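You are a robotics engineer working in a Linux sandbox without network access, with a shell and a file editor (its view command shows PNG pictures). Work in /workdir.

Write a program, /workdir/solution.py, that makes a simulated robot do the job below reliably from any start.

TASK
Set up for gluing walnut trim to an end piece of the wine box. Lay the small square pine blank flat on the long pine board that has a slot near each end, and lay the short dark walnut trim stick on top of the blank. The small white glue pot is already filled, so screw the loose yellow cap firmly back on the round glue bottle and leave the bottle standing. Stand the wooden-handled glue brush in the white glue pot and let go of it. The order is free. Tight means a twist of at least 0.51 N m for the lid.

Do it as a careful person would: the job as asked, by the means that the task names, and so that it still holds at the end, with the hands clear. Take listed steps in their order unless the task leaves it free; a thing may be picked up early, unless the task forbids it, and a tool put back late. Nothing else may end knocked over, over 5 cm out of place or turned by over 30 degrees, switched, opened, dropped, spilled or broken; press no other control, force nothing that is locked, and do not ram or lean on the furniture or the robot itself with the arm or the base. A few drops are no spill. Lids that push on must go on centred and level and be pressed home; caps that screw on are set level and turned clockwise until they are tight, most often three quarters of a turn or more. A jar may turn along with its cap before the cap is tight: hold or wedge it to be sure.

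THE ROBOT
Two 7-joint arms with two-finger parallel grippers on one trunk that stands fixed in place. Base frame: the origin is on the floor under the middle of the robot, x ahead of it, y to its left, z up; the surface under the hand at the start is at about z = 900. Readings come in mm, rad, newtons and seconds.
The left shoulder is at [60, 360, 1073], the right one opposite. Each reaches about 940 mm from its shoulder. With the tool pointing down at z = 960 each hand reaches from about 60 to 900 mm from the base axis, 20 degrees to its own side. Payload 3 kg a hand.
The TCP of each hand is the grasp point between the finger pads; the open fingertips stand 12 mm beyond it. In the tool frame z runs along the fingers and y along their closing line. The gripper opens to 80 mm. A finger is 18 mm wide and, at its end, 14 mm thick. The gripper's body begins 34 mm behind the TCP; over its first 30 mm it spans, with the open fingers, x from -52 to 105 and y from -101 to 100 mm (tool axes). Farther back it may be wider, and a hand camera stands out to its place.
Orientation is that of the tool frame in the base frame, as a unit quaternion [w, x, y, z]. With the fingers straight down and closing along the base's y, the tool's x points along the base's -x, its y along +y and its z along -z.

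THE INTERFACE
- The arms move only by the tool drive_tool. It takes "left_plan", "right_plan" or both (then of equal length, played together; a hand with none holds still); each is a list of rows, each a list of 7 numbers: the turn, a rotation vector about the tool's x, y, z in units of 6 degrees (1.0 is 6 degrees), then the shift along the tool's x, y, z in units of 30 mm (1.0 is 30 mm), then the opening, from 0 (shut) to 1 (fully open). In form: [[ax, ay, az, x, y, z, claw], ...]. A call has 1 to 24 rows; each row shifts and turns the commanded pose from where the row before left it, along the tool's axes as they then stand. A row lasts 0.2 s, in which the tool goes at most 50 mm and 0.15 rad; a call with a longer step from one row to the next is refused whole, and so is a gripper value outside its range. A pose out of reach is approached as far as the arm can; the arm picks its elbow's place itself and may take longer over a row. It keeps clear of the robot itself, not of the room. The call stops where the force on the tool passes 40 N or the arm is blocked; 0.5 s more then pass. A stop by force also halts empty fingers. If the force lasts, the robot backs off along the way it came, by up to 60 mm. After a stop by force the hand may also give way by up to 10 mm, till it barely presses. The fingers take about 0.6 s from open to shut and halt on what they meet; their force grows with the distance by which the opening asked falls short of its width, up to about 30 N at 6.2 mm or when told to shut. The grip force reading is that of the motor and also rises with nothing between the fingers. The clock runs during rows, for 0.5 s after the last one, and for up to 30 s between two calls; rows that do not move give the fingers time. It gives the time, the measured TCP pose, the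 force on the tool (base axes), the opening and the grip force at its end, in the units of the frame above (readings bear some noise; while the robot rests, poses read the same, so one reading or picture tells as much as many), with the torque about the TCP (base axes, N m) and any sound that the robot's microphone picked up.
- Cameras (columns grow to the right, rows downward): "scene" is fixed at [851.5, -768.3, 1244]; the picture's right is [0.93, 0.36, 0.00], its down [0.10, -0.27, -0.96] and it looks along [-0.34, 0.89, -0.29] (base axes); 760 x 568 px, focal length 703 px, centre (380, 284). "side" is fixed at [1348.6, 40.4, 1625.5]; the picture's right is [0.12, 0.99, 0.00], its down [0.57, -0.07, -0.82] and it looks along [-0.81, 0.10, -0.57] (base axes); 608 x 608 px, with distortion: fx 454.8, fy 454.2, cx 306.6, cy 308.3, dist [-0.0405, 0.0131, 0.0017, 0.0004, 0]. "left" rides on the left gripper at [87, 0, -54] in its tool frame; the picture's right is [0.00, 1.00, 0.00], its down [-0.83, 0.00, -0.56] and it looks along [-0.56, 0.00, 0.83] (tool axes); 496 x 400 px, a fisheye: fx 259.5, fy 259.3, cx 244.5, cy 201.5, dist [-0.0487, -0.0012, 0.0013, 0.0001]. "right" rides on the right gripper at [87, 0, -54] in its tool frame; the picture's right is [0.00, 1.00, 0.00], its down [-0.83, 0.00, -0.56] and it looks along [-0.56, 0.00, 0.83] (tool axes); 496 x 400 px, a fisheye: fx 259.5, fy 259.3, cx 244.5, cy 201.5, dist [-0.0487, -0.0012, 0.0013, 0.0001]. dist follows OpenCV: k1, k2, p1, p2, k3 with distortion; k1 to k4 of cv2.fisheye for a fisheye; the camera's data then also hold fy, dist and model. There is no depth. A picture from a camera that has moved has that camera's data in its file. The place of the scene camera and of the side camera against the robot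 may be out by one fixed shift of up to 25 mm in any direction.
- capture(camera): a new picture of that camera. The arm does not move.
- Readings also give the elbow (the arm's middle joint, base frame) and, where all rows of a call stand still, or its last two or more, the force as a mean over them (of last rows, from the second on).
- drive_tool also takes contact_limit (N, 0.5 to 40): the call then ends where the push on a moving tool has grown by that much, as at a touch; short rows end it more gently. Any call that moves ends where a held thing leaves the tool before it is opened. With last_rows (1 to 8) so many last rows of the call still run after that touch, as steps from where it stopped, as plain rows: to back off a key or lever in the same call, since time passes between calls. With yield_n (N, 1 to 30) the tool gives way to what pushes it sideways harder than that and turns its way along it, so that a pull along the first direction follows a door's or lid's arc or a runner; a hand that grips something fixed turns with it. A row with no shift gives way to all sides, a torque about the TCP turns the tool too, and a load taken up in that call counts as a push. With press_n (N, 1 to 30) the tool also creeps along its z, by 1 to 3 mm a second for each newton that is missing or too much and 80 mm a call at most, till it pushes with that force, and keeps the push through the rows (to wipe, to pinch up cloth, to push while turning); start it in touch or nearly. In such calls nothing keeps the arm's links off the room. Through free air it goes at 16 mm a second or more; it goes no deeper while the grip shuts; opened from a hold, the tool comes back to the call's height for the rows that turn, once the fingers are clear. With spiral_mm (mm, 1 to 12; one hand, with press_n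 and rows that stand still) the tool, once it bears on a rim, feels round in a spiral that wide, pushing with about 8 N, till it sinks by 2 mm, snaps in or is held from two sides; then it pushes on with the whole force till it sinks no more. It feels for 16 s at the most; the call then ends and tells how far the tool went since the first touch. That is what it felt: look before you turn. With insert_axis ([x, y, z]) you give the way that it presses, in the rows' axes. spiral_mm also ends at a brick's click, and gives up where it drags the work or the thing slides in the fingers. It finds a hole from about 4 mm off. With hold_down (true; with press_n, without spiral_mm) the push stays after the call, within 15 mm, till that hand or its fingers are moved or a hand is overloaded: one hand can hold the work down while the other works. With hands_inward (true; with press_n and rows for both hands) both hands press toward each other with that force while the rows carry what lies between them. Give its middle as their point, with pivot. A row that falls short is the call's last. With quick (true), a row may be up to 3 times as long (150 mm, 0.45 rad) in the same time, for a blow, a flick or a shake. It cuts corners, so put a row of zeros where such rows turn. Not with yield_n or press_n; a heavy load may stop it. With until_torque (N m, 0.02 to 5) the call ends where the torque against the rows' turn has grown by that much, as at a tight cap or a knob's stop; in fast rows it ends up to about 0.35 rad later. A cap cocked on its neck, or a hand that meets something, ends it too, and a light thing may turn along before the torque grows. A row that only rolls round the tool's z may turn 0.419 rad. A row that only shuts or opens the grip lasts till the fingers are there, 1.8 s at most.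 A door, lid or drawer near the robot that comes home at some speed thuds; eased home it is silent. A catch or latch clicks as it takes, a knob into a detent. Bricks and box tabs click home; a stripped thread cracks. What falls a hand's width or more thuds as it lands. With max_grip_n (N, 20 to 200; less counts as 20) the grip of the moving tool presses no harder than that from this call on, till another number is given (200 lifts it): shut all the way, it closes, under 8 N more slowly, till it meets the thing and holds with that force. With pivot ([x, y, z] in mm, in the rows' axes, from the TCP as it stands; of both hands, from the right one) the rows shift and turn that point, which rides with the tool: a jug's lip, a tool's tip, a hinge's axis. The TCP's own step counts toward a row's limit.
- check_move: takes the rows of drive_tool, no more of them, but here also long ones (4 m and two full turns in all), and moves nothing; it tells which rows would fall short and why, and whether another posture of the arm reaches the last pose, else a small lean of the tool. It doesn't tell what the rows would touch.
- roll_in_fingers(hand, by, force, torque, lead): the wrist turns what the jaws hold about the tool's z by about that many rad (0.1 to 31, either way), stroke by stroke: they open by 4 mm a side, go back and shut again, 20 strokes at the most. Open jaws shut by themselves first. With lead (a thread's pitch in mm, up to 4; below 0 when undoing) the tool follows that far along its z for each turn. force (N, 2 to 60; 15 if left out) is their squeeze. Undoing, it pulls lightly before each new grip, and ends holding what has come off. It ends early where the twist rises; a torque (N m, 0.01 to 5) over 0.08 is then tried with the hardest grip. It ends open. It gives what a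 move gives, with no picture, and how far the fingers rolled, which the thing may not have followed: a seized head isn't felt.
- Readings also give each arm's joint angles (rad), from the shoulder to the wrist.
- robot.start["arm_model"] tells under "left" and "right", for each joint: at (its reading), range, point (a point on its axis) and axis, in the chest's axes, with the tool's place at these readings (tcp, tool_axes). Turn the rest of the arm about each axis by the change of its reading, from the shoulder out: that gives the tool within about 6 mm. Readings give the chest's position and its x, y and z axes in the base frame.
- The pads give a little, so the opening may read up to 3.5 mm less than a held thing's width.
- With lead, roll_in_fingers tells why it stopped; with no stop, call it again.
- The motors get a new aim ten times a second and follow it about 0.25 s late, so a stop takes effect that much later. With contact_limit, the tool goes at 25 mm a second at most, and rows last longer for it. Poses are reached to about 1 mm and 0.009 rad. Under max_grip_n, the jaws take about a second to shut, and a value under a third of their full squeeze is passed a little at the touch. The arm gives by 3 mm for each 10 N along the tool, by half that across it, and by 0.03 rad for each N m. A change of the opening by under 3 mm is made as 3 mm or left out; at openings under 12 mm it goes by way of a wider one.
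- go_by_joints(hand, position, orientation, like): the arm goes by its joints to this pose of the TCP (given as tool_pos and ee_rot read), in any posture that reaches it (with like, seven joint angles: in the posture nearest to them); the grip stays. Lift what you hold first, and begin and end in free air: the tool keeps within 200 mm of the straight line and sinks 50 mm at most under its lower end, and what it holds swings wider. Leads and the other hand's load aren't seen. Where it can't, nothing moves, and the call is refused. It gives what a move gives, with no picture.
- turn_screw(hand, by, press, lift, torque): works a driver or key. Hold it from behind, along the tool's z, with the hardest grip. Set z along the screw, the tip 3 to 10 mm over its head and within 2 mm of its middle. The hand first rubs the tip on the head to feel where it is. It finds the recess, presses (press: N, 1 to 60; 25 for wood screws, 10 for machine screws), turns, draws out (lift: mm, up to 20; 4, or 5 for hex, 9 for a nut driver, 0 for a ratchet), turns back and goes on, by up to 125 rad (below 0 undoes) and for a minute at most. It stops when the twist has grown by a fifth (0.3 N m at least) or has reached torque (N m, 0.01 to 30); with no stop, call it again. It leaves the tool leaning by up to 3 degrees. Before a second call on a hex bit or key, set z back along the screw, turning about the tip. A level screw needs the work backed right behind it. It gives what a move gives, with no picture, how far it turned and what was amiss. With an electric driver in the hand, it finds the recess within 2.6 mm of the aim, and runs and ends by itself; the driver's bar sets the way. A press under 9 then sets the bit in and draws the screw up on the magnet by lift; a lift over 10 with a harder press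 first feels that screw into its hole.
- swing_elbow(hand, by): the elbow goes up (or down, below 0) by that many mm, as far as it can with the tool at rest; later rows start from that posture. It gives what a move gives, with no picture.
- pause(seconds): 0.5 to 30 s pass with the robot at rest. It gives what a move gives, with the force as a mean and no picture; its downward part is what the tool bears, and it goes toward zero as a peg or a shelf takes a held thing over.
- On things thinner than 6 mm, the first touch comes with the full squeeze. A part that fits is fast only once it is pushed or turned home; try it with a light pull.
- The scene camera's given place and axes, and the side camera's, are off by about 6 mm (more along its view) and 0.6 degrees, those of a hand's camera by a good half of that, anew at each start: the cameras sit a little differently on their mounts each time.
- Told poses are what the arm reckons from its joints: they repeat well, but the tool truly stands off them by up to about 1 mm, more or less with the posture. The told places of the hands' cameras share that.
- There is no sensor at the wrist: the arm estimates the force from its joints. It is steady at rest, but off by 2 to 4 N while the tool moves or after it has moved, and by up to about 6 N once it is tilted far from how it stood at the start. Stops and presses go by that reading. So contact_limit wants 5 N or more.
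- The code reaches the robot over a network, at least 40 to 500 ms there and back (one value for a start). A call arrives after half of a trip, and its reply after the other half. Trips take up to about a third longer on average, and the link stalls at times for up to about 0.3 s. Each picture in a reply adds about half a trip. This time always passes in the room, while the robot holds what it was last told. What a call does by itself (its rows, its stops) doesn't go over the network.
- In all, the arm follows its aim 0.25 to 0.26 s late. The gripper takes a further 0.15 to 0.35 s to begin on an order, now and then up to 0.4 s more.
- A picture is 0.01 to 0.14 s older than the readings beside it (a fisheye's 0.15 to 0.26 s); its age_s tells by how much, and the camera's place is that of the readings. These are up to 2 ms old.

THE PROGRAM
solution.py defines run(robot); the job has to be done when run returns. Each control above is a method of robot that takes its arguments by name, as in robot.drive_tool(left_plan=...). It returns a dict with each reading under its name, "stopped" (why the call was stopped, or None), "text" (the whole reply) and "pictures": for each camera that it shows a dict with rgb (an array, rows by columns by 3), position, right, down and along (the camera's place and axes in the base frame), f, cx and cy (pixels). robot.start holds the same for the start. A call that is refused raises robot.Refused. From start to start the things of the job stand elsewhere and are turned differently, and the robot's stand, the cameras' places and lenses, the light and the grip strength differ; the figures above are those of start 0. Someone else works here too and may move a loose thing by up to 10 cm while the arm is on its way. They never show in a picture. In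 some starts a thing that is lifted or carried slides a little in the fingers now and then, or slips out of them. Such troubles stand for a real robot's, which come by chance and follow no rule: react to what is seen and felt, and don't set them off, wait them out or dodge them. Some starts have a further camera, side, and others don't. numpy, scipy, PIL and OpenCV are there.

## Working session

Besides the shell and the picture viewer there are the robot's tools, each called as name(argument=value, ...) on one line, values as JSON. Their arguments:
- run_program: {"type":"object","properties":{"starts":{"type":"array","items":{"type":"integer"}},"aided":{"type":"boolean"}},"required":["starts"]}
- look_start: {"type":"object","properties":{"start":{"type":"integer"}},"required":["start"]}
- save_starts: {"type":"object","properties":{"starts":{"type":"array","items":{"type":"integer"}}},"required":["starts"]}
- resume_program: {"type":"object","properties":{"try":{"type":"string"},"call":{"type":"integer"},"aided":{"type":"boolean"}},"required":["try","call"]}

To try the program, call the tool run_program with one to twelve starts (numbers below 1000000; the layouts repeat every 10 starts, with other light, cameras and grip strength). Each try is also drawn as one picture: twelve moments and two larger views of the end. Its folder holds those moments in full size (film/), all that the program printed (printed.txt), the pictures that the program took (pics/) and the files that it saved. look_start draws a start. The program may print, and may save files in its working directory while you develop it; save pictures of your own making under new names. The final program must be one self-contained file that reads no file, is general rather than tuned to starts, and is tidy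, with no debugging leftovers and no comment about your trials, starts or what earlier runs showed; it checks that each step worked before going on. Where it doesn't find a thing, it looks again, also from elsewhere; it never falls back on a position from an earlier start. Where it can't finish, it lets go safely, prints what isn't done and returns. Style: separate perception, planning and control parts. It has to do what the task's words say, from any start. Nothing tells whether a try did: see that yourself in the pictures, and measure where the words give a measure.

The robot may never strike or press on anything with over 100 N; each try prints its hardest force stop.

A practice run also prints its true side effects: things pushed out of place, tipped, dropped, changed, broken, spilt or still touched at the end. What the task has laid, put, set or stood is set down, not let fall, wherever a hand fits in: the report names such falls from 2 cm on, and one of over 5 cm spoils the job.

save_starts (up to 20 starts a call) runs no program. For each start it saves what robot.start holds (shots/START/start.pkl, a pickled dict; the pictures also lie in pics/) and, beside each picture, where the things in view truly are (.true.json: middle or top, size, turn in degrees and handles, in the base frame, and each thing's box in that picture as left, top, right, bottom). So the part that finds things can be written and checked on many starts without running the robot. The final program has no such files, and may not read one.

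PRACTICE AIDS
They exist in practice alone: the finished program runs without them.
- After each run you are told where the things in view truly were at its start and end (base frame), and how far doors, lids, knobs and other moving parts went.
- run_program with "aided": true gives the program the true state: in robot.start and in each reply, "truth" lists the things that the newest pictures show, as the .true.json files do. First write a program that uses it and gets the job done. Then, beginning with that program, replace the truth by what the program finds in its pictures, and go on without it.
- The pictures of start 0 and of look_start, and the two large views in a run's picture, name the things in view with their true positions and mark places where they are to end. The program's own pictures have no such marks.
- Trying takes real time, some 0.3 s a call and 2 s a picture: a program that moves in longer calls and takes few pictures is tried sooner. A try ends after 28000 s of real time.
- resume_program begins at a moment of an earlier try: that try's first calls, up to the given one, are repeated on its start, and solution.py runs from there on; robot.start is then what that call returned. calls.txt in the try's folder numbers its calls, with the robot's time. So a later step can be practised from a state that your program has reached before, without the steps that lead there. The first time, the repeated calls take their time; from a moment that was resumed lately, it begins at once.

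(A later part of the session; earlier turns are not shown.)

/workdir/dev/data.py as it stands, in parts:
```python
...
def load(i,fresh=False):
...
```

```bash
cd /workdir/dev; cat p7_rig.py p8_worker.py
```

```text
# ---------------------------------------------------------------- control

BRISK, CAREFUL, STEADY, SLOW = 32.0, 22.0, 14.0, 5.0


class Rig:
    """The robot's calls, in terms of poses. Paces are in mm for each row."""

    def __init__(self, robot):
        self.robot, self.readings = robot, dict(robot.start)
        self.claws = {hand: min(1.0, self.width(hand) / 80) for hand in HANDS}
        self.mounts = {hand: Pose(np.zeros(3), np.eye(3)) for hand in HANDS}

    def call(self, control, **arguments):
        try:
            reply = getattr(self.robot, control)(**arguments)
        except self.robot.Refused as refusal:
            raise Trouble(f"{control} was refused: {refusal}") from refusal
        self.readings.update(reply)
        return reply

    def pose(self, hand):
        w, x, y, z = self.readings[hand + "_ee_rot"]
        return Pose(np.array(self.readings[hand + "_tool_pos"], float), Rotation.from_quat([x, y, z, w]).as_matrix())

    def posture(self, hand):
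        return np.array(self.readings[hand + "_joint angles"], float)

    def width(self, hand):
        return float(self.readings[hand + "_width"])

    def rows(self, hand, poses):
        rows = []
        for before, after in zip([self.pose(hand)] + poses, poses):
            step = before.inverse() @ after
            spin = Rotation.from_matrix(step.R).as_rotvec() / np.radians(6)
            rows.append([float(value) for value in (*spin, *step.p / 30, self.claws[hand])])
        return rows

    def drive(self, hand, poses, **options):
        """Runs the tool through closely spaced poses; tells why it was stopped, if it was."""
        rows = self.rows(hand, poses)
        for first in range(0, len(rows), 24):
            stopped = self.call("drive_tool", **{hand + "_plan": rows[first:first + 24]}, **options)["stopped"]
            if stopped:
                return stopped
        return None

    def move(self, hand, goal, pace=BRISK, within=4.0):
        """Goes straight to a pose through free air, and corrects until it is there."""
        for _ in range(4):
            stopped = self.drive(hand, self.pose(hand).line_to(goal, pace, min(8.0, pace / 2)))
            if stopped:
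                raise Trouble(f"the {hand} hand was stopped: {stopped}")
            distance, angle = self.pose(hand).gap(goal)
            if distance <= within and angle <= max(within / 2, 0.3):
                return
            pace = min(pace, STEADY)
        if distance > max(within, 2.5) or angle > max(within, 2):
            raise Trouble(f"the {hand} hand fell short by {distance:.0f} mm and {angle:.0f} degrees")

    def jaws(self, hand, opening, rows=1):
        """Sets the opening (0 grips) and gives the width reached."""
        self.claws[hand] = min(1.0, opening / 80)
        self.drive(hand, [self.pose(hand)] * rows)
        return self.width(hand)

    def swing(self, hand, pose, posture):
        """Goes by the joints to a posture nearby; tells whether the robot agreed to."""
        x, y, z, w = Rotation.from_matrix(pose.R).as_quat().tolist()
        try:
            reply = self.call("go_by_joints", hand=hand, position=pose.p.tolist(), orientation=[w, x, y, z], like=posture.tolist())
        except Trouble:
            return False
        if reply["stopped"]:
            raise Trouble(f"the {hand} arm was stopped: {reply['stopped']}")
        return True

    def press(self, hand, force, rows=6, **options):
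        """Creeps along the fingers until they push with this force."""
        return self.drive(hand, [self.pose(hand)] * rows, press_n=force, **options)

    def slide(self, hand, poses, force):
        """Draws the pressing fingers through these poses, as far as they get."""
        way = [self.pose(hand)]
        for pose in poses:
            way += way[-1].line_to(pose, 9, 3)
        self.drive(hand, way[1:] + way[-1:] * 2, press_n=force)

    def lower(self, hand, pose):
        """Sets down what the hand holds; if that has slid in the fingers, it meets its support early."""
        height = self.pose(hand).p[2] - pose.p[2]
        self.move(hand, pose.raised(np.clip(height, 0, 14)), STEADY, 1.5)
        self.drive(hand, self.pose(hand).line_to(pose, 2.5, 1), contact_limit=12)
        if self.pose(hand).p[2] > pose.p[2] + 11:
            raise Trouble("something is in the way of setting down")

    def borne(self, hand):
        """The upward force on the tool at rest."""
        return self.call("pause", seconds=0.6)[hand + "_mean force"][2]

    def twist(self, hand, count=8):
        """The torque about the vertical on the tool at rest."""
        return float(np.mean([self.call("pause", seconds=0.5)[hand + "_moment"][2] for _ in range(count)]))

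    def tighten(self, hand, wanted):
        """Turns clockwise in small steps until the twist, measured at rest, is the one wanted; gives the twist reached."""
        slack, twist = self.twist(hand), 0.0
        for _ in range(4):
            self.drive(hand, [self.pose(hand).swung(UP, -2)])
            twist = max(twist, self.twist(hand) - slack)
            if twist >= wanted:
                break
        return twist

    def touch_down(self, hand, pose, *flights):
        """Lowers what the hand holds through flights of heights over a pose; gives the height at which it is borne, if it is."""
        for first, *heights in flights:
            self.move(hand, pose.raised(first), SLOW, 0.8)
            free = self.borne(hand)
            for height in heights:
                self.drive(hand, self.pose(hand).line_to(pose.raised(height), 2, 1))
                if self.borne(hand) - free > 3:
                    return self.pose(hand).p[2] - pose.p[2]
        return None

    def ease_open(self, hand):
        """Lets go without a jolt: the pads first only just leave what they hold."""
        width = self.width(hand)
        self.jaws(hand, width + 1.7, 12)
        self.jaws(hand, width + 5, 6)

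    def look(self, hand):
        self.call("pause", seconds=0.5)
        return View(hand, self.call("capture", camera=hand)["pictures"][hand], self.width(hand), self.mounts)
# ---------------------------------------------------------------- the job: moving about and keeping track of things

THINGS = ("board", "bottle", "pot", "cap", "brush", "trim", "blank")


class Mover:
    """Moves the arms along checked ways."""

    def __init__(self, robot):
        self.rig = Rig(robot)
        chest = Pose(np.array(robot.start["chest position"], float), np.array(robot.start["chest axes"], float).T)
        self.arms = {hand: Arm(robot.start["arm_model"][hand], chest) for hand in HANDS}
        self.planner = Planner(self.arms)
        self.ways = Ways(self.planner)
        self.rests = {hand: self.rest_posture(hand) for hand in HANDS}
        self.held = {}
        self.trails = {hand: [] for hand in HANDS}
        self.openings = {hand: 80.0 for hand in HANDS}

    @property
    def space(self):
        return self.planner.space

    @property
    def things(self):
        return self.space.things

    def rest_posture(self, hand):
        arm = self.arms[hand]
        outward = 50 * np.sign(arm.shoulder[1])
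        pose = Pose.down(at_height(arm.shoulder + 380 * heading(outward), 1330), outward)
        return min(arm.postures(pose), key=lambda posture: abs(posture[2]) + abs(posture[4]))

    def body(self, hand):
        return self.planner.body(hand, self.rig.posture(hand))

    def obstacle(self, hand):
        """An arm as it stands in the other's way; a hand that holds something is a thing of its own."""
        return self.body(hand)[:-len(HAND_HULL)] if hand in self.held else self.body(hand)

    def feasible(self, plans, bodies=None):
        """The plans that work, with the other arm at rest unless it holds something or its body is given."""
        usual = {hand: self.obstacle(hand) if hand in self.held else self.planner.body(hand, self.rests[hand]) for hand in HANDS}
        return self.planner.feasible(plans, {hand: self.rig.posture(hand) for hand in HANDS}, usual | (bodies or {}))

    def best(self, plans, bodies=None):
        return next(self.feasible(plans, bodies), None)

    def passable(self, hand, stops):
        return self.planner.passable(hand, stops, self.rig.posture(hand), self.obstacle(other(hand)))

    def travel(self, hand, goal):
        """Brings the arm to a posture in short hops; tells whether there was a way."""
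        arm = self.arms[hand]
        for _ in range(4):
            start = self.rig.posture(hand)
            route = self.planner.route(hand, start, goal, Stop(None, self.rig.width(hand)), self.body(other(hand)))
            if route is None:
                return False
            hops = []
            for a, b in zip([start] + route, route):
                count = int((np.abs(b - a) / [0.7, 0.6, 0.7, 0.7, 1.0, 0.9, 2.0]).max()) + 1
                hops += list(np.linspace(a, b, count + 1)[1:])
            for done, hop in enumerate(hops, 1):
                if not self.rig.swing(hand, arm.pose(hop), hop):
                    if not self.passable(hand, {"here": Stop(self.rig.pose(hand)), "there": Stop(arm.pose(hop))}):
                        return False
                    self.rig.drive(hand, self.rig.pose(hand).line_to(arm.pose(hop), BRISK, 8))
                if done < len(hops) and np.abs(self.rig.posture(hand) - hop).max() > 0.3:
                    break
            else:
                return self.rig.pose(hand).gap(arm.pose(goal))[0] < 25
        return False

    def rest(self, hand):
        if np.abs(self.rig.posture(hand) - self.rests[hand]).max() > 0.3 and not self.travel(hand, self.rests[hand]):
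            raise Trouble(f"the {hand} arm finds no way to its rest")

    def onward(self, plan, after):
        """The rest of a plan from where the arm is and with the things where they are now known to be; None if it fails."""
        stops = plan.draft()
        if stops is None:
            return None
        remaining = dict(itertools.dropwhile(lambda item: item[0] != after, stops.items()))
        remaining[after] = replace(stops[after], pose=self.rig.pose(plan.hand))
        return replace(plan, stops=stops) if self.passable(plan.hand, remaining) else None

    def begin(self, plans):
        """Brings a hand to the first stop of the first plan that it finds a way to and can go on with."""
        for plan in itertools.islice(plans, 8):
            if other(plan.hand) not in self.held:
                self.rest(other(plan.hand))
            first = next(iter(plan.stops))
            if self.travel(plan.hand, plan.postures[first]) and self.onward(plan, first):
                return plan
        return None

    def go(self, plan, *names, pace=BRISK, within=4.0):
        for name in names:
            self.rig.move(plan.hand, plan[name], pace, within)
            self.trails[plan.hand].append(plan[name])

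    def grip(self, hand, name, width):
        self.openings[hand] = self.rig.width(hand)
        reached = self.rig.jaws(hand, 0)
        if abs(reached - width) > 6:
            self.rig.jaws(hand, self.openings[hand])
            raise Trouble(f"the fingers closed to {reached:.0f} mm on the {name}")
        self.held[hand], self.trails[hand] = name, [self.rig.pose(hand)]

    def release(self, hand, opening):
        self.rig.jaws(hand, min(opening, self.rig.width(hand) + 7))
        self.held.pop(hand, None)
        self.rig.jaws(hand, opening)

    def withdraw(self, hand):
        """Backs the hand out and lifts it into free air."""
        pose, opening = self.rig.pose(hand), self.rig.width(hand)
        top = ENTRY + 40 * (1 + pose.R[2, 2])
        if pose.p[2] < top - 25:
            near = tuple(name for name, thing in self.things.items()
                         if thing.distance(pose.carry(hand_balls(opening)[:, :3])).min() < 4)
            exits = [self.exit_stops(hand, back, top - lower, near) for lower in (0, 30, 60, 90) for back in (30, 0, 70)]
            plan = Plan(hand, None, stops=next((stops for stops in exits if self.passable(hand, stops)), exits[6]))
            self.go(plan, "back", pace=STEADY, within=20)
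            self.go(plan, "up", pace=CAREFUL, within=40)
        self.rig.jaws(hand, 80)

    def exit_stops(self, hand, back, height, touching):
        pose = self.rig.pose(hand)
        stop = partial(Stop, opening=self.rig.width(hand), touching=touching)
        return {"here": stop(pose), "back": stop(pose.backed(back)), "up": stop(self.ways.entry(hand, pose.backed(back), height).pose)}


class Watcher(Mover):
    """Finds the things and keeps track of where they are."""

    def __init__(self, robot):
        super().__init__(robot)
        self.missing, self.doubted, self.last_view = set(THINGS), set(), None

    def stations(self, shift):
        """Places for survey pictures on a triangular lattice: (hand, eye, yaw)."""
        stations = []
        for row, column in itertools.product(range(-1, 5), range(-6, 7)):
            eye = np.array([50 + 170.0 * row + shift, 200.0 * column + 100 * (row % 2) + shift, SURVEY_HEIGHT])
            hand = "left" if eye[1] >= 0 else "right"
            outward = (eye - self.arms[hand].shoulder)[:2]
            if 260 < np.linalg.norm(outward) < 770 and (row > 0 or abs(eye[1]) > 500):
                yaw = bearing(outward) + (180 if np.linalg.norm(outward) > 600 else 90 * (column % 3 - 1))
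                stations.append((hand, eye, yaw))
        return stations

    def visit(self, stations):
        views = []
        for hand in HANDS:
            left = [station[1:] for station in stations if station[0] == hand]
            while left:
                eye, yaw = left.pop(int(np.argmin([np.linalg.norm(eye - self.rig.pose(hand).p) for eye, _ in left])))
                if self.begin(self.feasible(self.ways.surveys(hand, eye, yaw))):
                    views.append(self.rig.look(hand))
        return views

    @staticmethod
    def overlooks(bench, eye):
        top = bench.grid.points(BENCH)[bench.bare]
        return bench.depth(eye) > -120 and np.linalg.norm((top - eye)[:, :2], axis=1).min() < 220

    def survey(self):
        """Maps the bench outwards from where the hands start, and finds the things on it."""
        starts = [self.rig.pose(hand) for hand in HANDS]
        for hand, pose in zip(HANDS, starts):
            self.rig.move(hand, Pose(at_height(pose.p, 1300), pose.R), within=15)
        stations, views = self.stations(0), []
        due = [n for n, (_, eye, _) in enumerate(stations) if min(np.linalg.norm((eye - pose.p)[:2]) for pose in starts) < 240]
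        visited = set()
        while due:
            views += self.visit([stations[n] for n in due])
            visited.update(due)
            calibrate(views, self.rig.mounts)
            bench = map_bench(views)
            due = [n for n, (_, eye, _) in enumerate(stations) if n not in visited and self.overlooks(bench, eye)]
        self.planner.space = Space(bench)
        calibrate(views + self.low_views(), self.rig.mounts)
        found = {}
        for shift in (None, 60, -60):
            views = views if shift is None else self.sweep(shift)
            for name in (name for name in THINGS if name not in found):
                thing = search(views, name, bench.whole(2.5), found, bench)
                found.update({name: thing} if certain(thing) else {})
            self.missing -= set(found)
            if not self.missing:
                break
        self.planner.space = Space(bench, found)

    def sweep(self, shift):
        """New survey pictures of the whole bench."""
        return self.visit([station for station in self.stations(shift) if self.overlooks(self.space.bench, station[1])])

    def low_views(self):
        """Close pictures of bare bench from opposite sides, which pin down the cameras' places."""
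        views = []
        for hand, side in itertools.product(HANDS, (-1, 1)):
            plan = self.begin(self.feasible(self.ways.dips(hand, side)))
            if plan:
                self.go(plan, "low")
                views.append(self.rig.look(hand))
                self.go(plan, "entry")
        return views

    def others(self, name):
        return {each: self.things[each] for each in THINGS if each in self.things and each != name}

    def locate(self, views, name, grid):
        """The best match for a thing: where it was, or else on the grid; several views also show it if it lies tilted."""
        others = {each: thing for each, thing in self.others(name).items()
                  if thing.name not in OUTLINES or not refuted(fit(views, thing), 0.25)}
        kind, bench = self.things[name].name, self.space.bench
        found = [fit(views, self.things[name])]
        if not plausible(found[0], others, bench):
            found = [Thing(kind, np.zeros(3))]
        if merit(found[0]) < 0.9:
            found.append(search(views, kind, grid, others, bench))
        if len(views) > 1 and kind in TILTS and not any(certain(thing, 0.1) for thing in found):
            found.append(search(views, kind, grid, others, bench, TILTS[kind]))
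        return max(found, key=merit)

    def surroundings(self, name, radius):
        return Grid.around(self.things[name].foot, radius, 2.5)

    def views_round(self, point, swing=0):
        views = []
        first = bearing(point - self.arms[HANDS[int(point[1] < 0)]].shoulder) + swing
        for yaw in (first - 120, first, first + 120):
            plan = self.begin(self.feasible(self.ways.looks(point, yaw)))
            views += [self.rig.look(plan.hand)] if plan else []
        return views

    def inspect(self, *names):
        """Looks round the first thing's last place, then from further sides, then over the whole bench, until all are found."""
        point, views, due = self.things[names[0]].foot, [], list(names)
        for swing in (0, 60, None):
            views += self.sweep(self.planner.random.uniform(-60, 60)) if swing is None else self.views_round(point, swing)
            for name in list(due) * bool(views):
                thing = self.locate(views, name, self.space.bench.whole(2.5) if swing is None else self.surroundings(name, 200))
                if certain(thing):
                    self.things[name] = thing
                    due.remove(name)
            if not due:
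                break
        self.missing = self.missing.difference(names).union(due)

    def remeasure(self, hand, name):
        """Finds a thing anew in one picture; tells whether it could."""
        thing = self.locate([self.rig.look(hand)], name, self.surroundings(name, 60))
        if certain(thing):
            self.things[name] = thing
        return certain(thing)

    def watch(self, hand, exactly=None, roughly=None, load=NO_LOAD):
        """Looks once and notes what has been moved. A named thing must still be where it was, and may be measured anew.

        A mere doubt about a thing halts the work only once, since some things are hard to make out from some sides."""
        view = self.last_view = self.rig.look(hand)
        if len(load):
            view.hide(self.rig.pose(hand).carry(load[:, :3]))
        for name, known in self.others(self.held.get(hand)).items():
            ray, wanted = known.top - view.pose.p, name in (exactly, roughly)
            if known.name not in OUTLINES or not (wanted or np.linalg.norm(ray[:2]) < min(-2.2 * ray[2], 400)):
                continue
            seen = fit([view], known)
            if name == exactly and certain(seen):
                self.things[name] = seen
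            if certain(seen) or not refuted(seen, 0.6) or (seen.sighted < 0.65 and not wanted):
                continue
            elsewhere = self.locate([view], name, self.surroundings(name, 140))
            if certain(elsewhere, 0.12):
                self.things[name] = elsewhere
            elif refuted(seen, 0.45) and wanted and (name not in self.doubted or name == exactly and refuted(seen, 0.25)):
                self.doubted.add(name)
            else:
                continue
            if wanted:
                raise Trouble(f"the {name} is not where it was")

    def approach(self, plans, name, measure=True):
        """Brings a hand to the hover stop of a plan, checking by sight on the way that the plan still holds."""
        plan = self.begin(plans)
        if plan is None:
            raise Trouble(f"no way to the {name} was found")
        self.watch(plan.hand)
        plan = self.renewed(plan, "entry")
        self.go(plan, "hover", within=6)
        self.watch(plan.hand, exactly=name if measure else None)
        return self.renewed(plan, "hover")

    def renewed(self, plan, after):
        plan = self.onward(plan, after)
        if plan is None:
            raise Trouble("the way on is blocked")
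        return plan
```

```bash
cd /workdir/dev; cat p9_job.py
```

```text
# ---------------------------------------------------------------- the job: its steps

ATTEMPTS = 6
DRAG_FORCE, SHORT_DRAG = 12.0, 60.0
TIGHT, FIRM = 0.51, 0.68


@dataclass(frozen=True)
class Step:
    """A part of the job: the things that it needs, how to do it, whether it is done and whether it may begin."""
    what: str
    names: tuple
    do: Callable
    done: Callable
    ready: Callable = lambda: True


class Job(Watcher):
    def __init__(self, robot):
        super().__init__(robot)
        self.bottle_first, self.bottle_home, self.twist, self.cap_upturned = True, None, 0.0, False

    def take(self, name, plans):
        """Grips a thing from above."""
        plan = self.approach(plans, name)
        self.rig.jaws(plan.hand, plan.stops["grip"].opening)
        self.go(plan, "above", pace=STEADY, within=1.5)
        self.watch(plan.hand, roughly=name)
        self.go(plan, "grip", pace=SLOW, within=0.8)
        self.grip(plan.hand, name, WIDTHS[self.things[name].name])
        return plan

    def take_level(self, name, plans):
        """Grips a thing from beyond the bench's edge and tips it up."""
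        plan = self.approach(self.feasible(plans), name, measure=False)
        self.rig.jaws(plan.hand, plan.stops["grip"].opening)
        self.go(plan, "front", pace=STEADY, within=1.5)
        self.go(plan, "grip", pace=4, within=1.0)
        self.grip(plan.hand, name, WIDTHS[name])
        self.go(plan, "lift", "tipping", "tipped", pace=STEADY)
        return plan

    def transfer(self, name, plans, onto=None):
        """Picks a thing up and sets it down."""
        plan = self.take(name, plans)
        self.go(plan, "lift", "via", "over", pace=CAREFUL)
        self.watch(plan.hand, roughly=onto, load=plan.stops["over"].load)
        plan = self.renewed(plan, "over")
        self.rig.lower(plan.hand, plan["set"])
        self.release(plan.hand, plan.stops["away"].opening)
        frame = plan["set"] @ plan["grip"].inverse() @ self.things[name].frame
        self.things[name] = Thing(self.things[name].name, frame.p, bearing(frame.R[:, 0]))
        self.go(plan, "away", pace=STEADY, within=10)
        self.withdraw(plan.hand)

    def make_room(self, find_plan, names):
        """Gives what `find_plan` finds; if need be, one of the named things is moved first so that it finds something."""
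        if found := find_plan():
            return found
        for name in (name for name in names if name in self.things and self.things[name].name in WIDTHS):
            swings = (0, 60, -60, 120, -120) if name == "brush" else (0,)
            for place, swing in itertools.islice(itertools.product(self.ways.spare_places(name), swings), 40):
                place = replace(place, yaw=place.yaw + swing)
                moves = self.ways.moves_to(name, place)
                if not self.best(moves):
                    continue
                with self.space.supposing(**{name: place}):
                    found = find_plan()
                if found:
                    if name == "bottle":
                        self.bottle_home = self.bottle_home or self.things[name]
                    self.transfer(name, self.feasible(moves))
                    return found
        raise Impasse("there is no room to work")

    def edge_place(self, name, takings, uses, bringings):
        """The best place at the edge for a thing: `bringings(place)` get it there, and `uses` go on from one of `takings()`."""
        found = []
        for taking in itertools.islice(self.feasible(takings()), 60):
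            hand, place, yaw, roll = taking.draft.args
            with self.space.supposing(**{name: place}):
                use = self.best(uses([hand], [yaw], [roll]))
            bringing = use and self.best(bringings(place))
            if bringing:
                found.append((taking.cost + use.cost + bringing.cost, place))
            if len(found) == 8:
                break
        return min(found, key=lambda entry: entry[0])[1] if found else None

    def carry_to_edge(self, name, takings, uses):
        """Sets a thing down where one of its `uses` can begin, unless it lies at such a place."""
        if not self.best(uses()):
            moves = partial(self.ways.moves_to, name)
            place = self.make_room(partial(self.edge_place, name, takings, uses, moves), (name, "bottle"))
            self.transfer(name, self.feasible(moves(place)))

    def holdings(self, cappings):
        """The ways to hold the bottle that leave the other hand one of the `cappings`, the best pair first."""
        holders = [hand for hand in HANDS if self.best(cappings(other(hand)))]
        found = []
        for hold in itertools.islice(self.feasible(self.ways.bottle_holdings(holders)), 24):
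            links, hand = np.split(self.planner.body(hold.hand, hold.postures["grip"]), [-len(HAND_HULL)])
            with self.space.supposing(holder=Balls(hand)):
                capping = self.best(cappings(other(hold.hand)), bodies={hold.hand: links})
            if capping:
                found.append(replace(hold, cost=hold.cost + capping.cost))
            if len(found) == 8 or found and found[-1].cost < hold.cost + 1:
                break
        return sorted(found, key=lambda hold: hold.cost)

    def hold_bottle(self, cappings):
        """Holds the bottle with one hand and tells which hand is free."""
        hold = self.approach(self.holdings(cappings), "bottle")
        self.go(hold, "front", pace=STEADY, within=2)
        self.go(hold, "grip", pace=SLOW, within=1.2)
        self.grip(hold.hand, "bottle", SIZES["bottle"][0])
        self.things["holder"] = Balls(self.body(hold.hand)[-len(HAND_HULL):])
        return other(hold.hand)

    def bottle_handy(self):
        """Whether one hand can hold the bottle while the other turns a cap on it."""
        with self.space.supposing(cap=None):
            return bool(self.holdings(self.ways.regrips))

    def turn_cap_over(self):
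        self.carry_to_edge("cap", self.ways.cap_takings, self.ways.cap_flippings)
        self.cap_upturned = False
        plan = self.take_level("cap", self.ways.cap_flippings())
        self.go(plan, "over", pace=STEADY)
        self.rig.lower(plan.hand, plan["set"])
        self.release(plan.hand, plan.stops["away"].opening)
        self.go(plan, "away", pace=STEADY)
        self.withdraw(plan.hand)
        self.inspect("cap")

    def cap_bottle(self):
        if self.cap_upturned:
            self.turn_cap_over()
        self.make_room(self.bottle_handy, ("bottle",))
        if "cap" in self.things:
            self.make_room(lambda: self.holdings(self.ways.cappings), ("cap",))
            plan = self.seat_cap(self.hold_bottle(self.ways.cappings))
        else:
            plan = self.approach(self.feasible(self.ways.regrips(self.hold_bottle(self.ways.regrips))), "bottle")
            self.go(plan, "over", pace=STEADY, within=1.0)
        self.twist = self.screw(plan)
        self.let_go()
        self.check_bottle()

    def seat_cap(self, hand):
        """Fetches the cap and sets it level on the neck."""
        plan = self.take("cap", self.feasible(self.ways.cappings(hand)))
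        self.cap_upturned = hollow_up(self.last_view, self.things["cap"])
        if self.cap_upturned:
            raise Trouble("the cap lies upside down")
        self.go(plan, "lift", "near", pace=CAREFUL)
        self.watch(hand, "bottle", load=plan.stops["near"].load)
        plan = self.renewed(plan, "near")
        self.go(plan, "over", pace=STEADY, within=0.6)
        self.rig.drive(hand, self.rig.pose(hand).line_to(plan["seat"].raised(15), 3, 1), contact_limit=10)
        for spiral in ({}, {"spiral_mm": 5}, {"spiral_mm": 8}):
            self.rig.press(hand, 8, 8, **spiral)
            if self.rig.pose(hand).p[2] < plan["seat"].p[2] + 9.5:
                del self.held[hand], self.things["cap"]
                self.things["bottle"] = replace(self.things["bottle"], name="capped bottle")
                return plan
        raise Trouble("the cap does not go over the neck")

    def screw(self, plan):
        """Turns the seated cap clockwise, stroke by stroke, until it is tight; gives the twist reached."""
        hand, twists = plan.hand, [0.0]
        start = Pose(at_height(self.rig.pose(hand).p, plan["seat"].p[2] - 1), plan["seat"].R)
        for _ in range(7):
            self.rig.jaws(hand, 52)
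            self.rig.move(hand, start, STEADY, 1.2)
            if self.rig.jaws(hand, 0) < WIDTHS["cap"] - 4:
                raise Trouble("the cap is not on the neck")
            pose = self.rig.pose(hand)
            if self.rig.drive(hand, pose.line_to(pose.swung(UP, 15 - STROKE), 1, 4), press_n=8, until_torque=0.45):
                twists.append(self.rig.tighten(hand, FIRM))
            if max(twists) >= FIRM or len(twists) > 3:
                break
        self.rig.jaws(hand, 60)
        return max(twists)

    def check_bottle(self):
        """Looks whether the bottle has its cap on, and finds the cap if not."""
        self.inspect("bottle")
        bottle = self.things["bottle"]
        if "bottle" in self.missing and bottle.name == "capped bottle":
            self.things.update(bottle=replace(bottle, name="bottle"), cap=Thing("cap", bottle.foot))
            self.twist = 0.0
            self.inspect("bottle", "cap")

    def return_bottle(self):
        home = self.bottle_home
        places = [(partial(replace, self.things["bottle"], foot=home.foot, yaw=home.yaw + by), abs(by) / 20) for by in (0, -15, 15)]
        self.transfer("bottle", self.feasible(self.ways.moves("bottle", places)))
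        self.inspect("bottle")
        if np.linalg.norm(self.things["bottle"].foot - home.foot) < 25:
            self.bottle_home = None

    def drag(self, plans):
        """Slides the blank. It lags behind the fingers, so only a short drag is taken right up to the bench's edge."""
        plan = self.approach(self.feasible(plans), "blank")
        hand, goal = plan.hand, plan.draft.args[1]
        self.rig.jaws(hand, plan.stops["touch"].opening)
        self.go(plan, "above", pace=STEADY, within=1.5)
        self.watch(hand, roughly="blank")
        self.rig.drive(hand, self.rig.pose(hand).line_to(plan["touch"].raised(4), 4, 1), contact_limit=12)
        for force in (DRAG_FORCE / 2, DRAG_FORCE):
            self.rig.press(hand, force)
        sunk = plan["touch"].p[2] - self.rig.pose(hand).p[2]
        if sunk > 10:
            raise Trouble("the fingers have missed the blank")
        way = ["clear", "via", "short"] + ["end"] * (plan["touch"].gap(plan["end"])[0] < SHORT_DRAG)
        self.rig.slide(hand, [plan[name].raised(-sunk) for name in way], DRAG_FORCE)
        frame = self.rig.pose(hand) @ plan["end"].inverse() @ goal.frame
        self.things["blank"] = Thing("blank", at_height(frame.p, goal.foot[2]), bearing(frame.R[:, 0]))
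        self.rig.move(hand, self.rig.pose(hand).raised(25), SLOW, 12)
        self.rig.jaws(hand, 80)
        self.rig.move(hand, self.rig.pose(hand).raised(75), within=15)
        found = self.remeasure(hand, "blank")
        self.withdraw(hand)
        if not found:
            self.inspect("blank")

    def lay_blank(self):
        """The blank is too wide for the jaws, so it is slid over the bench's edge and taken by its faces."""
        for _ in range(7):
            blank, board = self.things["blank"], self.things["board"]
            centring = self.ways.blank_drags(Thing("blank", board.top, blank.yaw + wrap(board.yaw - blank.yaw, 90)))
            if "blank" in self.missing or self.lies_on("blank", "board", 14, 8):
                return
            if not blank.level:
                self.drag(self.ways.levelling_drags())
            elif blank.foot[2] > BENCH + 2:
                if self.blank_laid() and not self.best(centring):
                    return
                self.drag(centring)
                self.inspect("board", "blank")
            elif self.best(self.ways.blank_layings()):
                self.lift_blank()
            else:
                place = partial(self.edge_place, "blank", self.ways.blank_takings, self.ways.blank_layings, self.ways.blank_drags)
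                self.drag(self.ways.blank_drags(self.make_room(place, ("trim", "cap", "brush", "bottle"))))

    def lift_blank(self):
        plan = self.take_level("blank", self.ways.blank_layings())
        self.go(plan, "via", "over", pace=CAREFUL)
        self.watch(plan.hand, roughly="board", load=plan.stops["over"].load)
        plan = self.renewed(plan, "over")
        self.rig.lower(plan.hand, plan["set"])
        self.release(plan.hand, 45)
        self.rig.jaws(plan.hand, 80)
        self.things["blank"] = Thing("blank", self.things["board"].top, self.things["board"].yaw)
        self.go(plan, "steep", pace=8, within=1.5)
        self.go(plan, "low", "out", pace=3, within=1.5)
        self.go(plan, "away", pace=STEADY)
        self.withdraw(plan.hand)
        self.inspect("board", "blank")

    def lay_trim(self):
        self.make_room(lambda: self.best(self.ways.trim_layings()), ("trim", "bottle"))
        self.transfer("trim", self.feasible(self.ways.trim_layings()), onto="blank")
        self.inspect("blank", "trim")

    def stand_brush(self):
        holds = {(plan.hand, *plan.draft.args[:2]) for plan in self.feasible(self.ways.brush_plantings())}
        self.carry_to_edge("brush", partial(self.ways.brush_takings, sorted(holds)), self.ways.brush_standings)
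        plan = self.take_level("brush", self.ways.brush_standings())
        hand, rim = plan.hand, SIZES["pot"][2] - POT_FLOOR
        self.go(plan, "via", "over", pace=CAREFUL)
        self.watch(hand, exactly="pot", load=plan.stops["over"].load)
        plan = self.renewed(plan, "over")
        self.go(plan, "over", pace=STEADY, within=1.0)
        floor = self.rig.touch_down(hand, plan["set"], [rim + 4, rim - 3], np.arange(14.5, -7, -1.0))
        if floor is None or floor > 13:
            raise Trouble("the brush does not come down on the pot's floor")
        self.rig.move(hand, plan["set"].raised(floor + 1.8), SLOW, 0.6)
        self.rig.ease_open(hand)
        self.release(hand, plan.stops["away"].opening)
        self.things["brush"] = Thing("upright brush", self.things["pot"].foot + UP * POT_FLOOR)
        self.go(plan, "away", pace=8)
        self.withdraw(hand)
        self.check_brush()

    def check_brush(self):
        """Looks whether the brush stands in the pot, and finds it if not."""
        pot = self.things["pot"]
        if sum(handle_shows(view, pot) for view in self.views_round(pot.top)) < 2:
            self.things["brush"] = Thing("brush", pot.foot)
            self.inspect("pot", "brush")

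    def put_back(self, hand):
        """Takes what the hand carries back the way it came."""
        trail = self.trails[hand]
        while len(trail) > 1:
            self.rig.move(hand, trail.pop(), STEADY, 10)
        self.rig.lower(hand, trail[0])

    def let_go(self):
        """Puts back what is still carried and takes the hands clear, the one that holds the bottle last."""
        for hand in sorted(HANDS, key=lambda hand: self.held.get(hand) == "bottle"):
            name = self.held.get(hand)
            if name and self.rig.jaws(hand, 0, 4) < 4:
                self.things[name] = Thing(self.things[name].name, at_height(self.rig.pose(hand).carry([0, 0, 20]), BENCH))
            elif name:
                self.put_back(hand)
            if self.rig.claws[hand] == 0:
                self.release(hand, self.openings[hand])
            if not self.held:
                self.things.pop("holder", None)
            self.withdraw(hand)
            if self.held:
                self.rest(hand)

    def clear_up(self):
        for _ in range(4):
            with suppress(Trouble):
                return self.let_go()

    def lies_on(self, name, base, along, across):
        offset = self.things[base].frame.local(self.things[name].foot) - UP * SIZES[base][2]
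        return self.things[name].level and bool((np.abs(offset) < [along, across, 2]).all())

    def blank_laid(self):
        return self.lies_on("blank", "board", 30, 16)

    def steps(self):
        """The brush comes last, as it is the easiest to upset; a bottle that has to be carried waits for a clear bench."""
        bottle = [Step("screwing the cap tight", ("bottle", "cap"), self.cap_bottle, lambda: self.twist >= TIGHT),
                  Step("putting the bottle back", ("bottle",), self.return_bottle, lambda: self.bottle_home is None)]
        wood = [Step("laying the blank on the board", ("board", "blank"), self.lay_blank, self.blank_laid),
                Step("laying the trim on the blank", ("board", "blank", "trim"), self.lay_trim,
                     partial(self.lies_on, "trim", "blank", 15, 15), self.blank_laid)]
        brush = [Step("standing the brush in the pot", ("pot", "brush"), self.stand_brush,
                      lambda: self.things["brush"].name == "upright brush")]
        return (bottle + wood if self.bottle_first else wood + bottle) + brush

    def is_done(self, step):
        return not self.missing.intersection(step.names) and step.done()

    def is_due(self, step):
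        return not self.missing.intersection(step.names) and not step.done() and step.ready()

    def check(self, names):
        """Looks again at the named things."""
        due = [name for name in names if name in self.things]
        if "bottle" in due:
            self.check_bottle()
        if "brush" in due and self.things["brush"].name == "upright brush":
            self.check_brush()
        due = [name for name in due if name != "bottle" and self.things[name].name in OUTLINES]
        while due:
            together = [name for name in due if np.linalg.norm(self.things[name].foot - self.things[due[0]].foot) < 100]
            self.inspect(*together)
            due = [name for name in due if name not in together]

    def attempt(self, step):
        """Tries a step until it is done, clearing up and looking again after any trouble."""
        troubled = False
        for count in range(ATTEMPTS):
            self.planner.whim = 0.5 * max(count - 1, 0)
            try:
                if troubled:
                    self.check(step.names)
                troubled = False
                if not self.is_due(step):
                    break
                step.do()
            except Trouble as trouble:
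                print(f"While {step.what}: {trouble}.")
                troubled = True
                self.clear_up()
                if isinstance(trouble, Impasse):
                    break
            if self.held:
                raise Trouble("a hand cannot be freed")
        self.planner.whim = 0.0

    def work(self):
        self.survey()
        self.bottle_first = "bottle" in self.missing or self.bottle_handy()
        for _ in range(3):
            for step in self.steps():
                self.attempt(step)
            self.check(THINGS)
            if not any(map(self.is_due, self.steps())):
                return


def run(robot):
    job = Job(robot)
    try:
        job.work()
    except Trouble as trouble:
        print(f"Stopped: {trouble}.")
        job.clear_up()
    for name in sorted(job.missing):
        print(f"The {name} is not to be seen.")
    for step in job.steps():
        if not job.is_done(step):
            print(f"Not done: {step.what}.")
```

View /workdir/runs/046_start212/film.png

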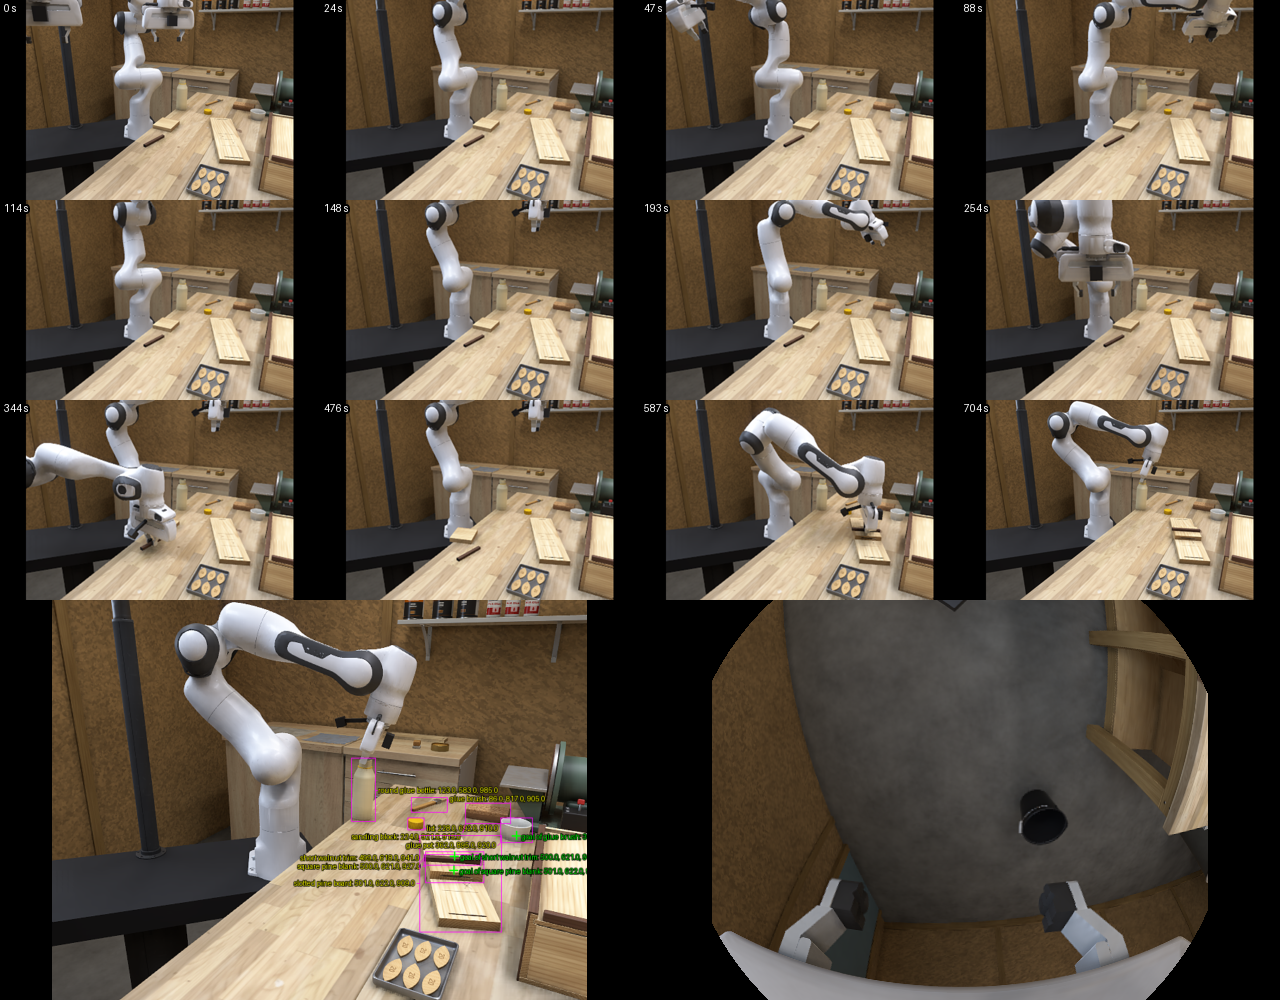

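```bash
cd /workdir; sed -n 305,345p runs/046_start212/calls.txt; ls runs/046_start212/pics | tail -8; ls runs/046_start212/film; python3 - <<'E'
import json,glob
for f in sorted(glob.glob('/workdir/runs/046_start212/pics/*.json'))[-4:]:
    d=json.load(open(f)); print(f, {k:d[k] for k in d if k in('position','along')})
E
```

```text
305 597.6 s go_by_joints
306 599.6 s go_by_joints
307 601.6 s go_by_joints
308 602.9 s pause
309 603.2 s capture
310 607.1 s go_by_joints
311 608.5 s pause
312 608.8 s capture
313 610.8 s go_by_joints
314 612.6 s go_by_joints
315 614.5 s go_by_joints
316 615.9 s pause
317 616.2 s capture
318 623.2 s go_by_joints
319 625.4 s go_by_joints
320 626.8 s pause
321 627.1 s capture
322 628.7 s drive_tool
323 630.0 s pause
324 630.4 s capture
325 631.9 s drive_tool
326 633.8 s drive_tool
327 635.1 s pause
328 635.4 s capture
329 637.6 s drive_tool
330 639.0 s drive_tool
331 640.1 s drive_tool
332 643.1 s drive_tool
333 646.2 s drive_tool
334 647.5 s pause
335 647.8 s capture
336 649.1 s drive_tool
337 650.8 s drive_tool
338 652.5 s drive_tool
339 654.1 s drive_tool
340 655.1 s drive_tool
341 659.4 s drive_tool
342 663.7 s drive_tool
343 664.7 s drive_tool
344 666.5 s drive_tool
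345 667.4 s drive_tool
366_left.json
366_left.png
369_left.json
369_left.png
373_left.json
373_left.png
380_left.json
380_left.png
00_0s.png
01_24s.png
02_47s.png
03_88s.png
04_114s.png
05_148s.png
06_193s.png
07_254s.png
08_344s.png
09_476s.png
10_587s.png
11_704s.png
/workdir/runs/046_start212/pics/366_left.json {'position': [125.9, 583.2, 1236.9], 'along': [0.1411, 0.2405, -0.9603]}
/workdir/runs/046_start212/pics/369_left.json {'position': [126.1, 583.7, 1195.8], 'along': [0.1409, 0.2401, -0.9604]}
/workdir/runs/046_start212/pics/373_left.json {'position': [97.5, 534.6, 1166.1], 'along': [0.1339, 0.2431, -0.9607]}
/workdir/runs/046_start212/pics/380_left.json {'position': [446.6, 232.6, 1151.6], 'along': [0.1421, 0.2417, -0.9599]}
```

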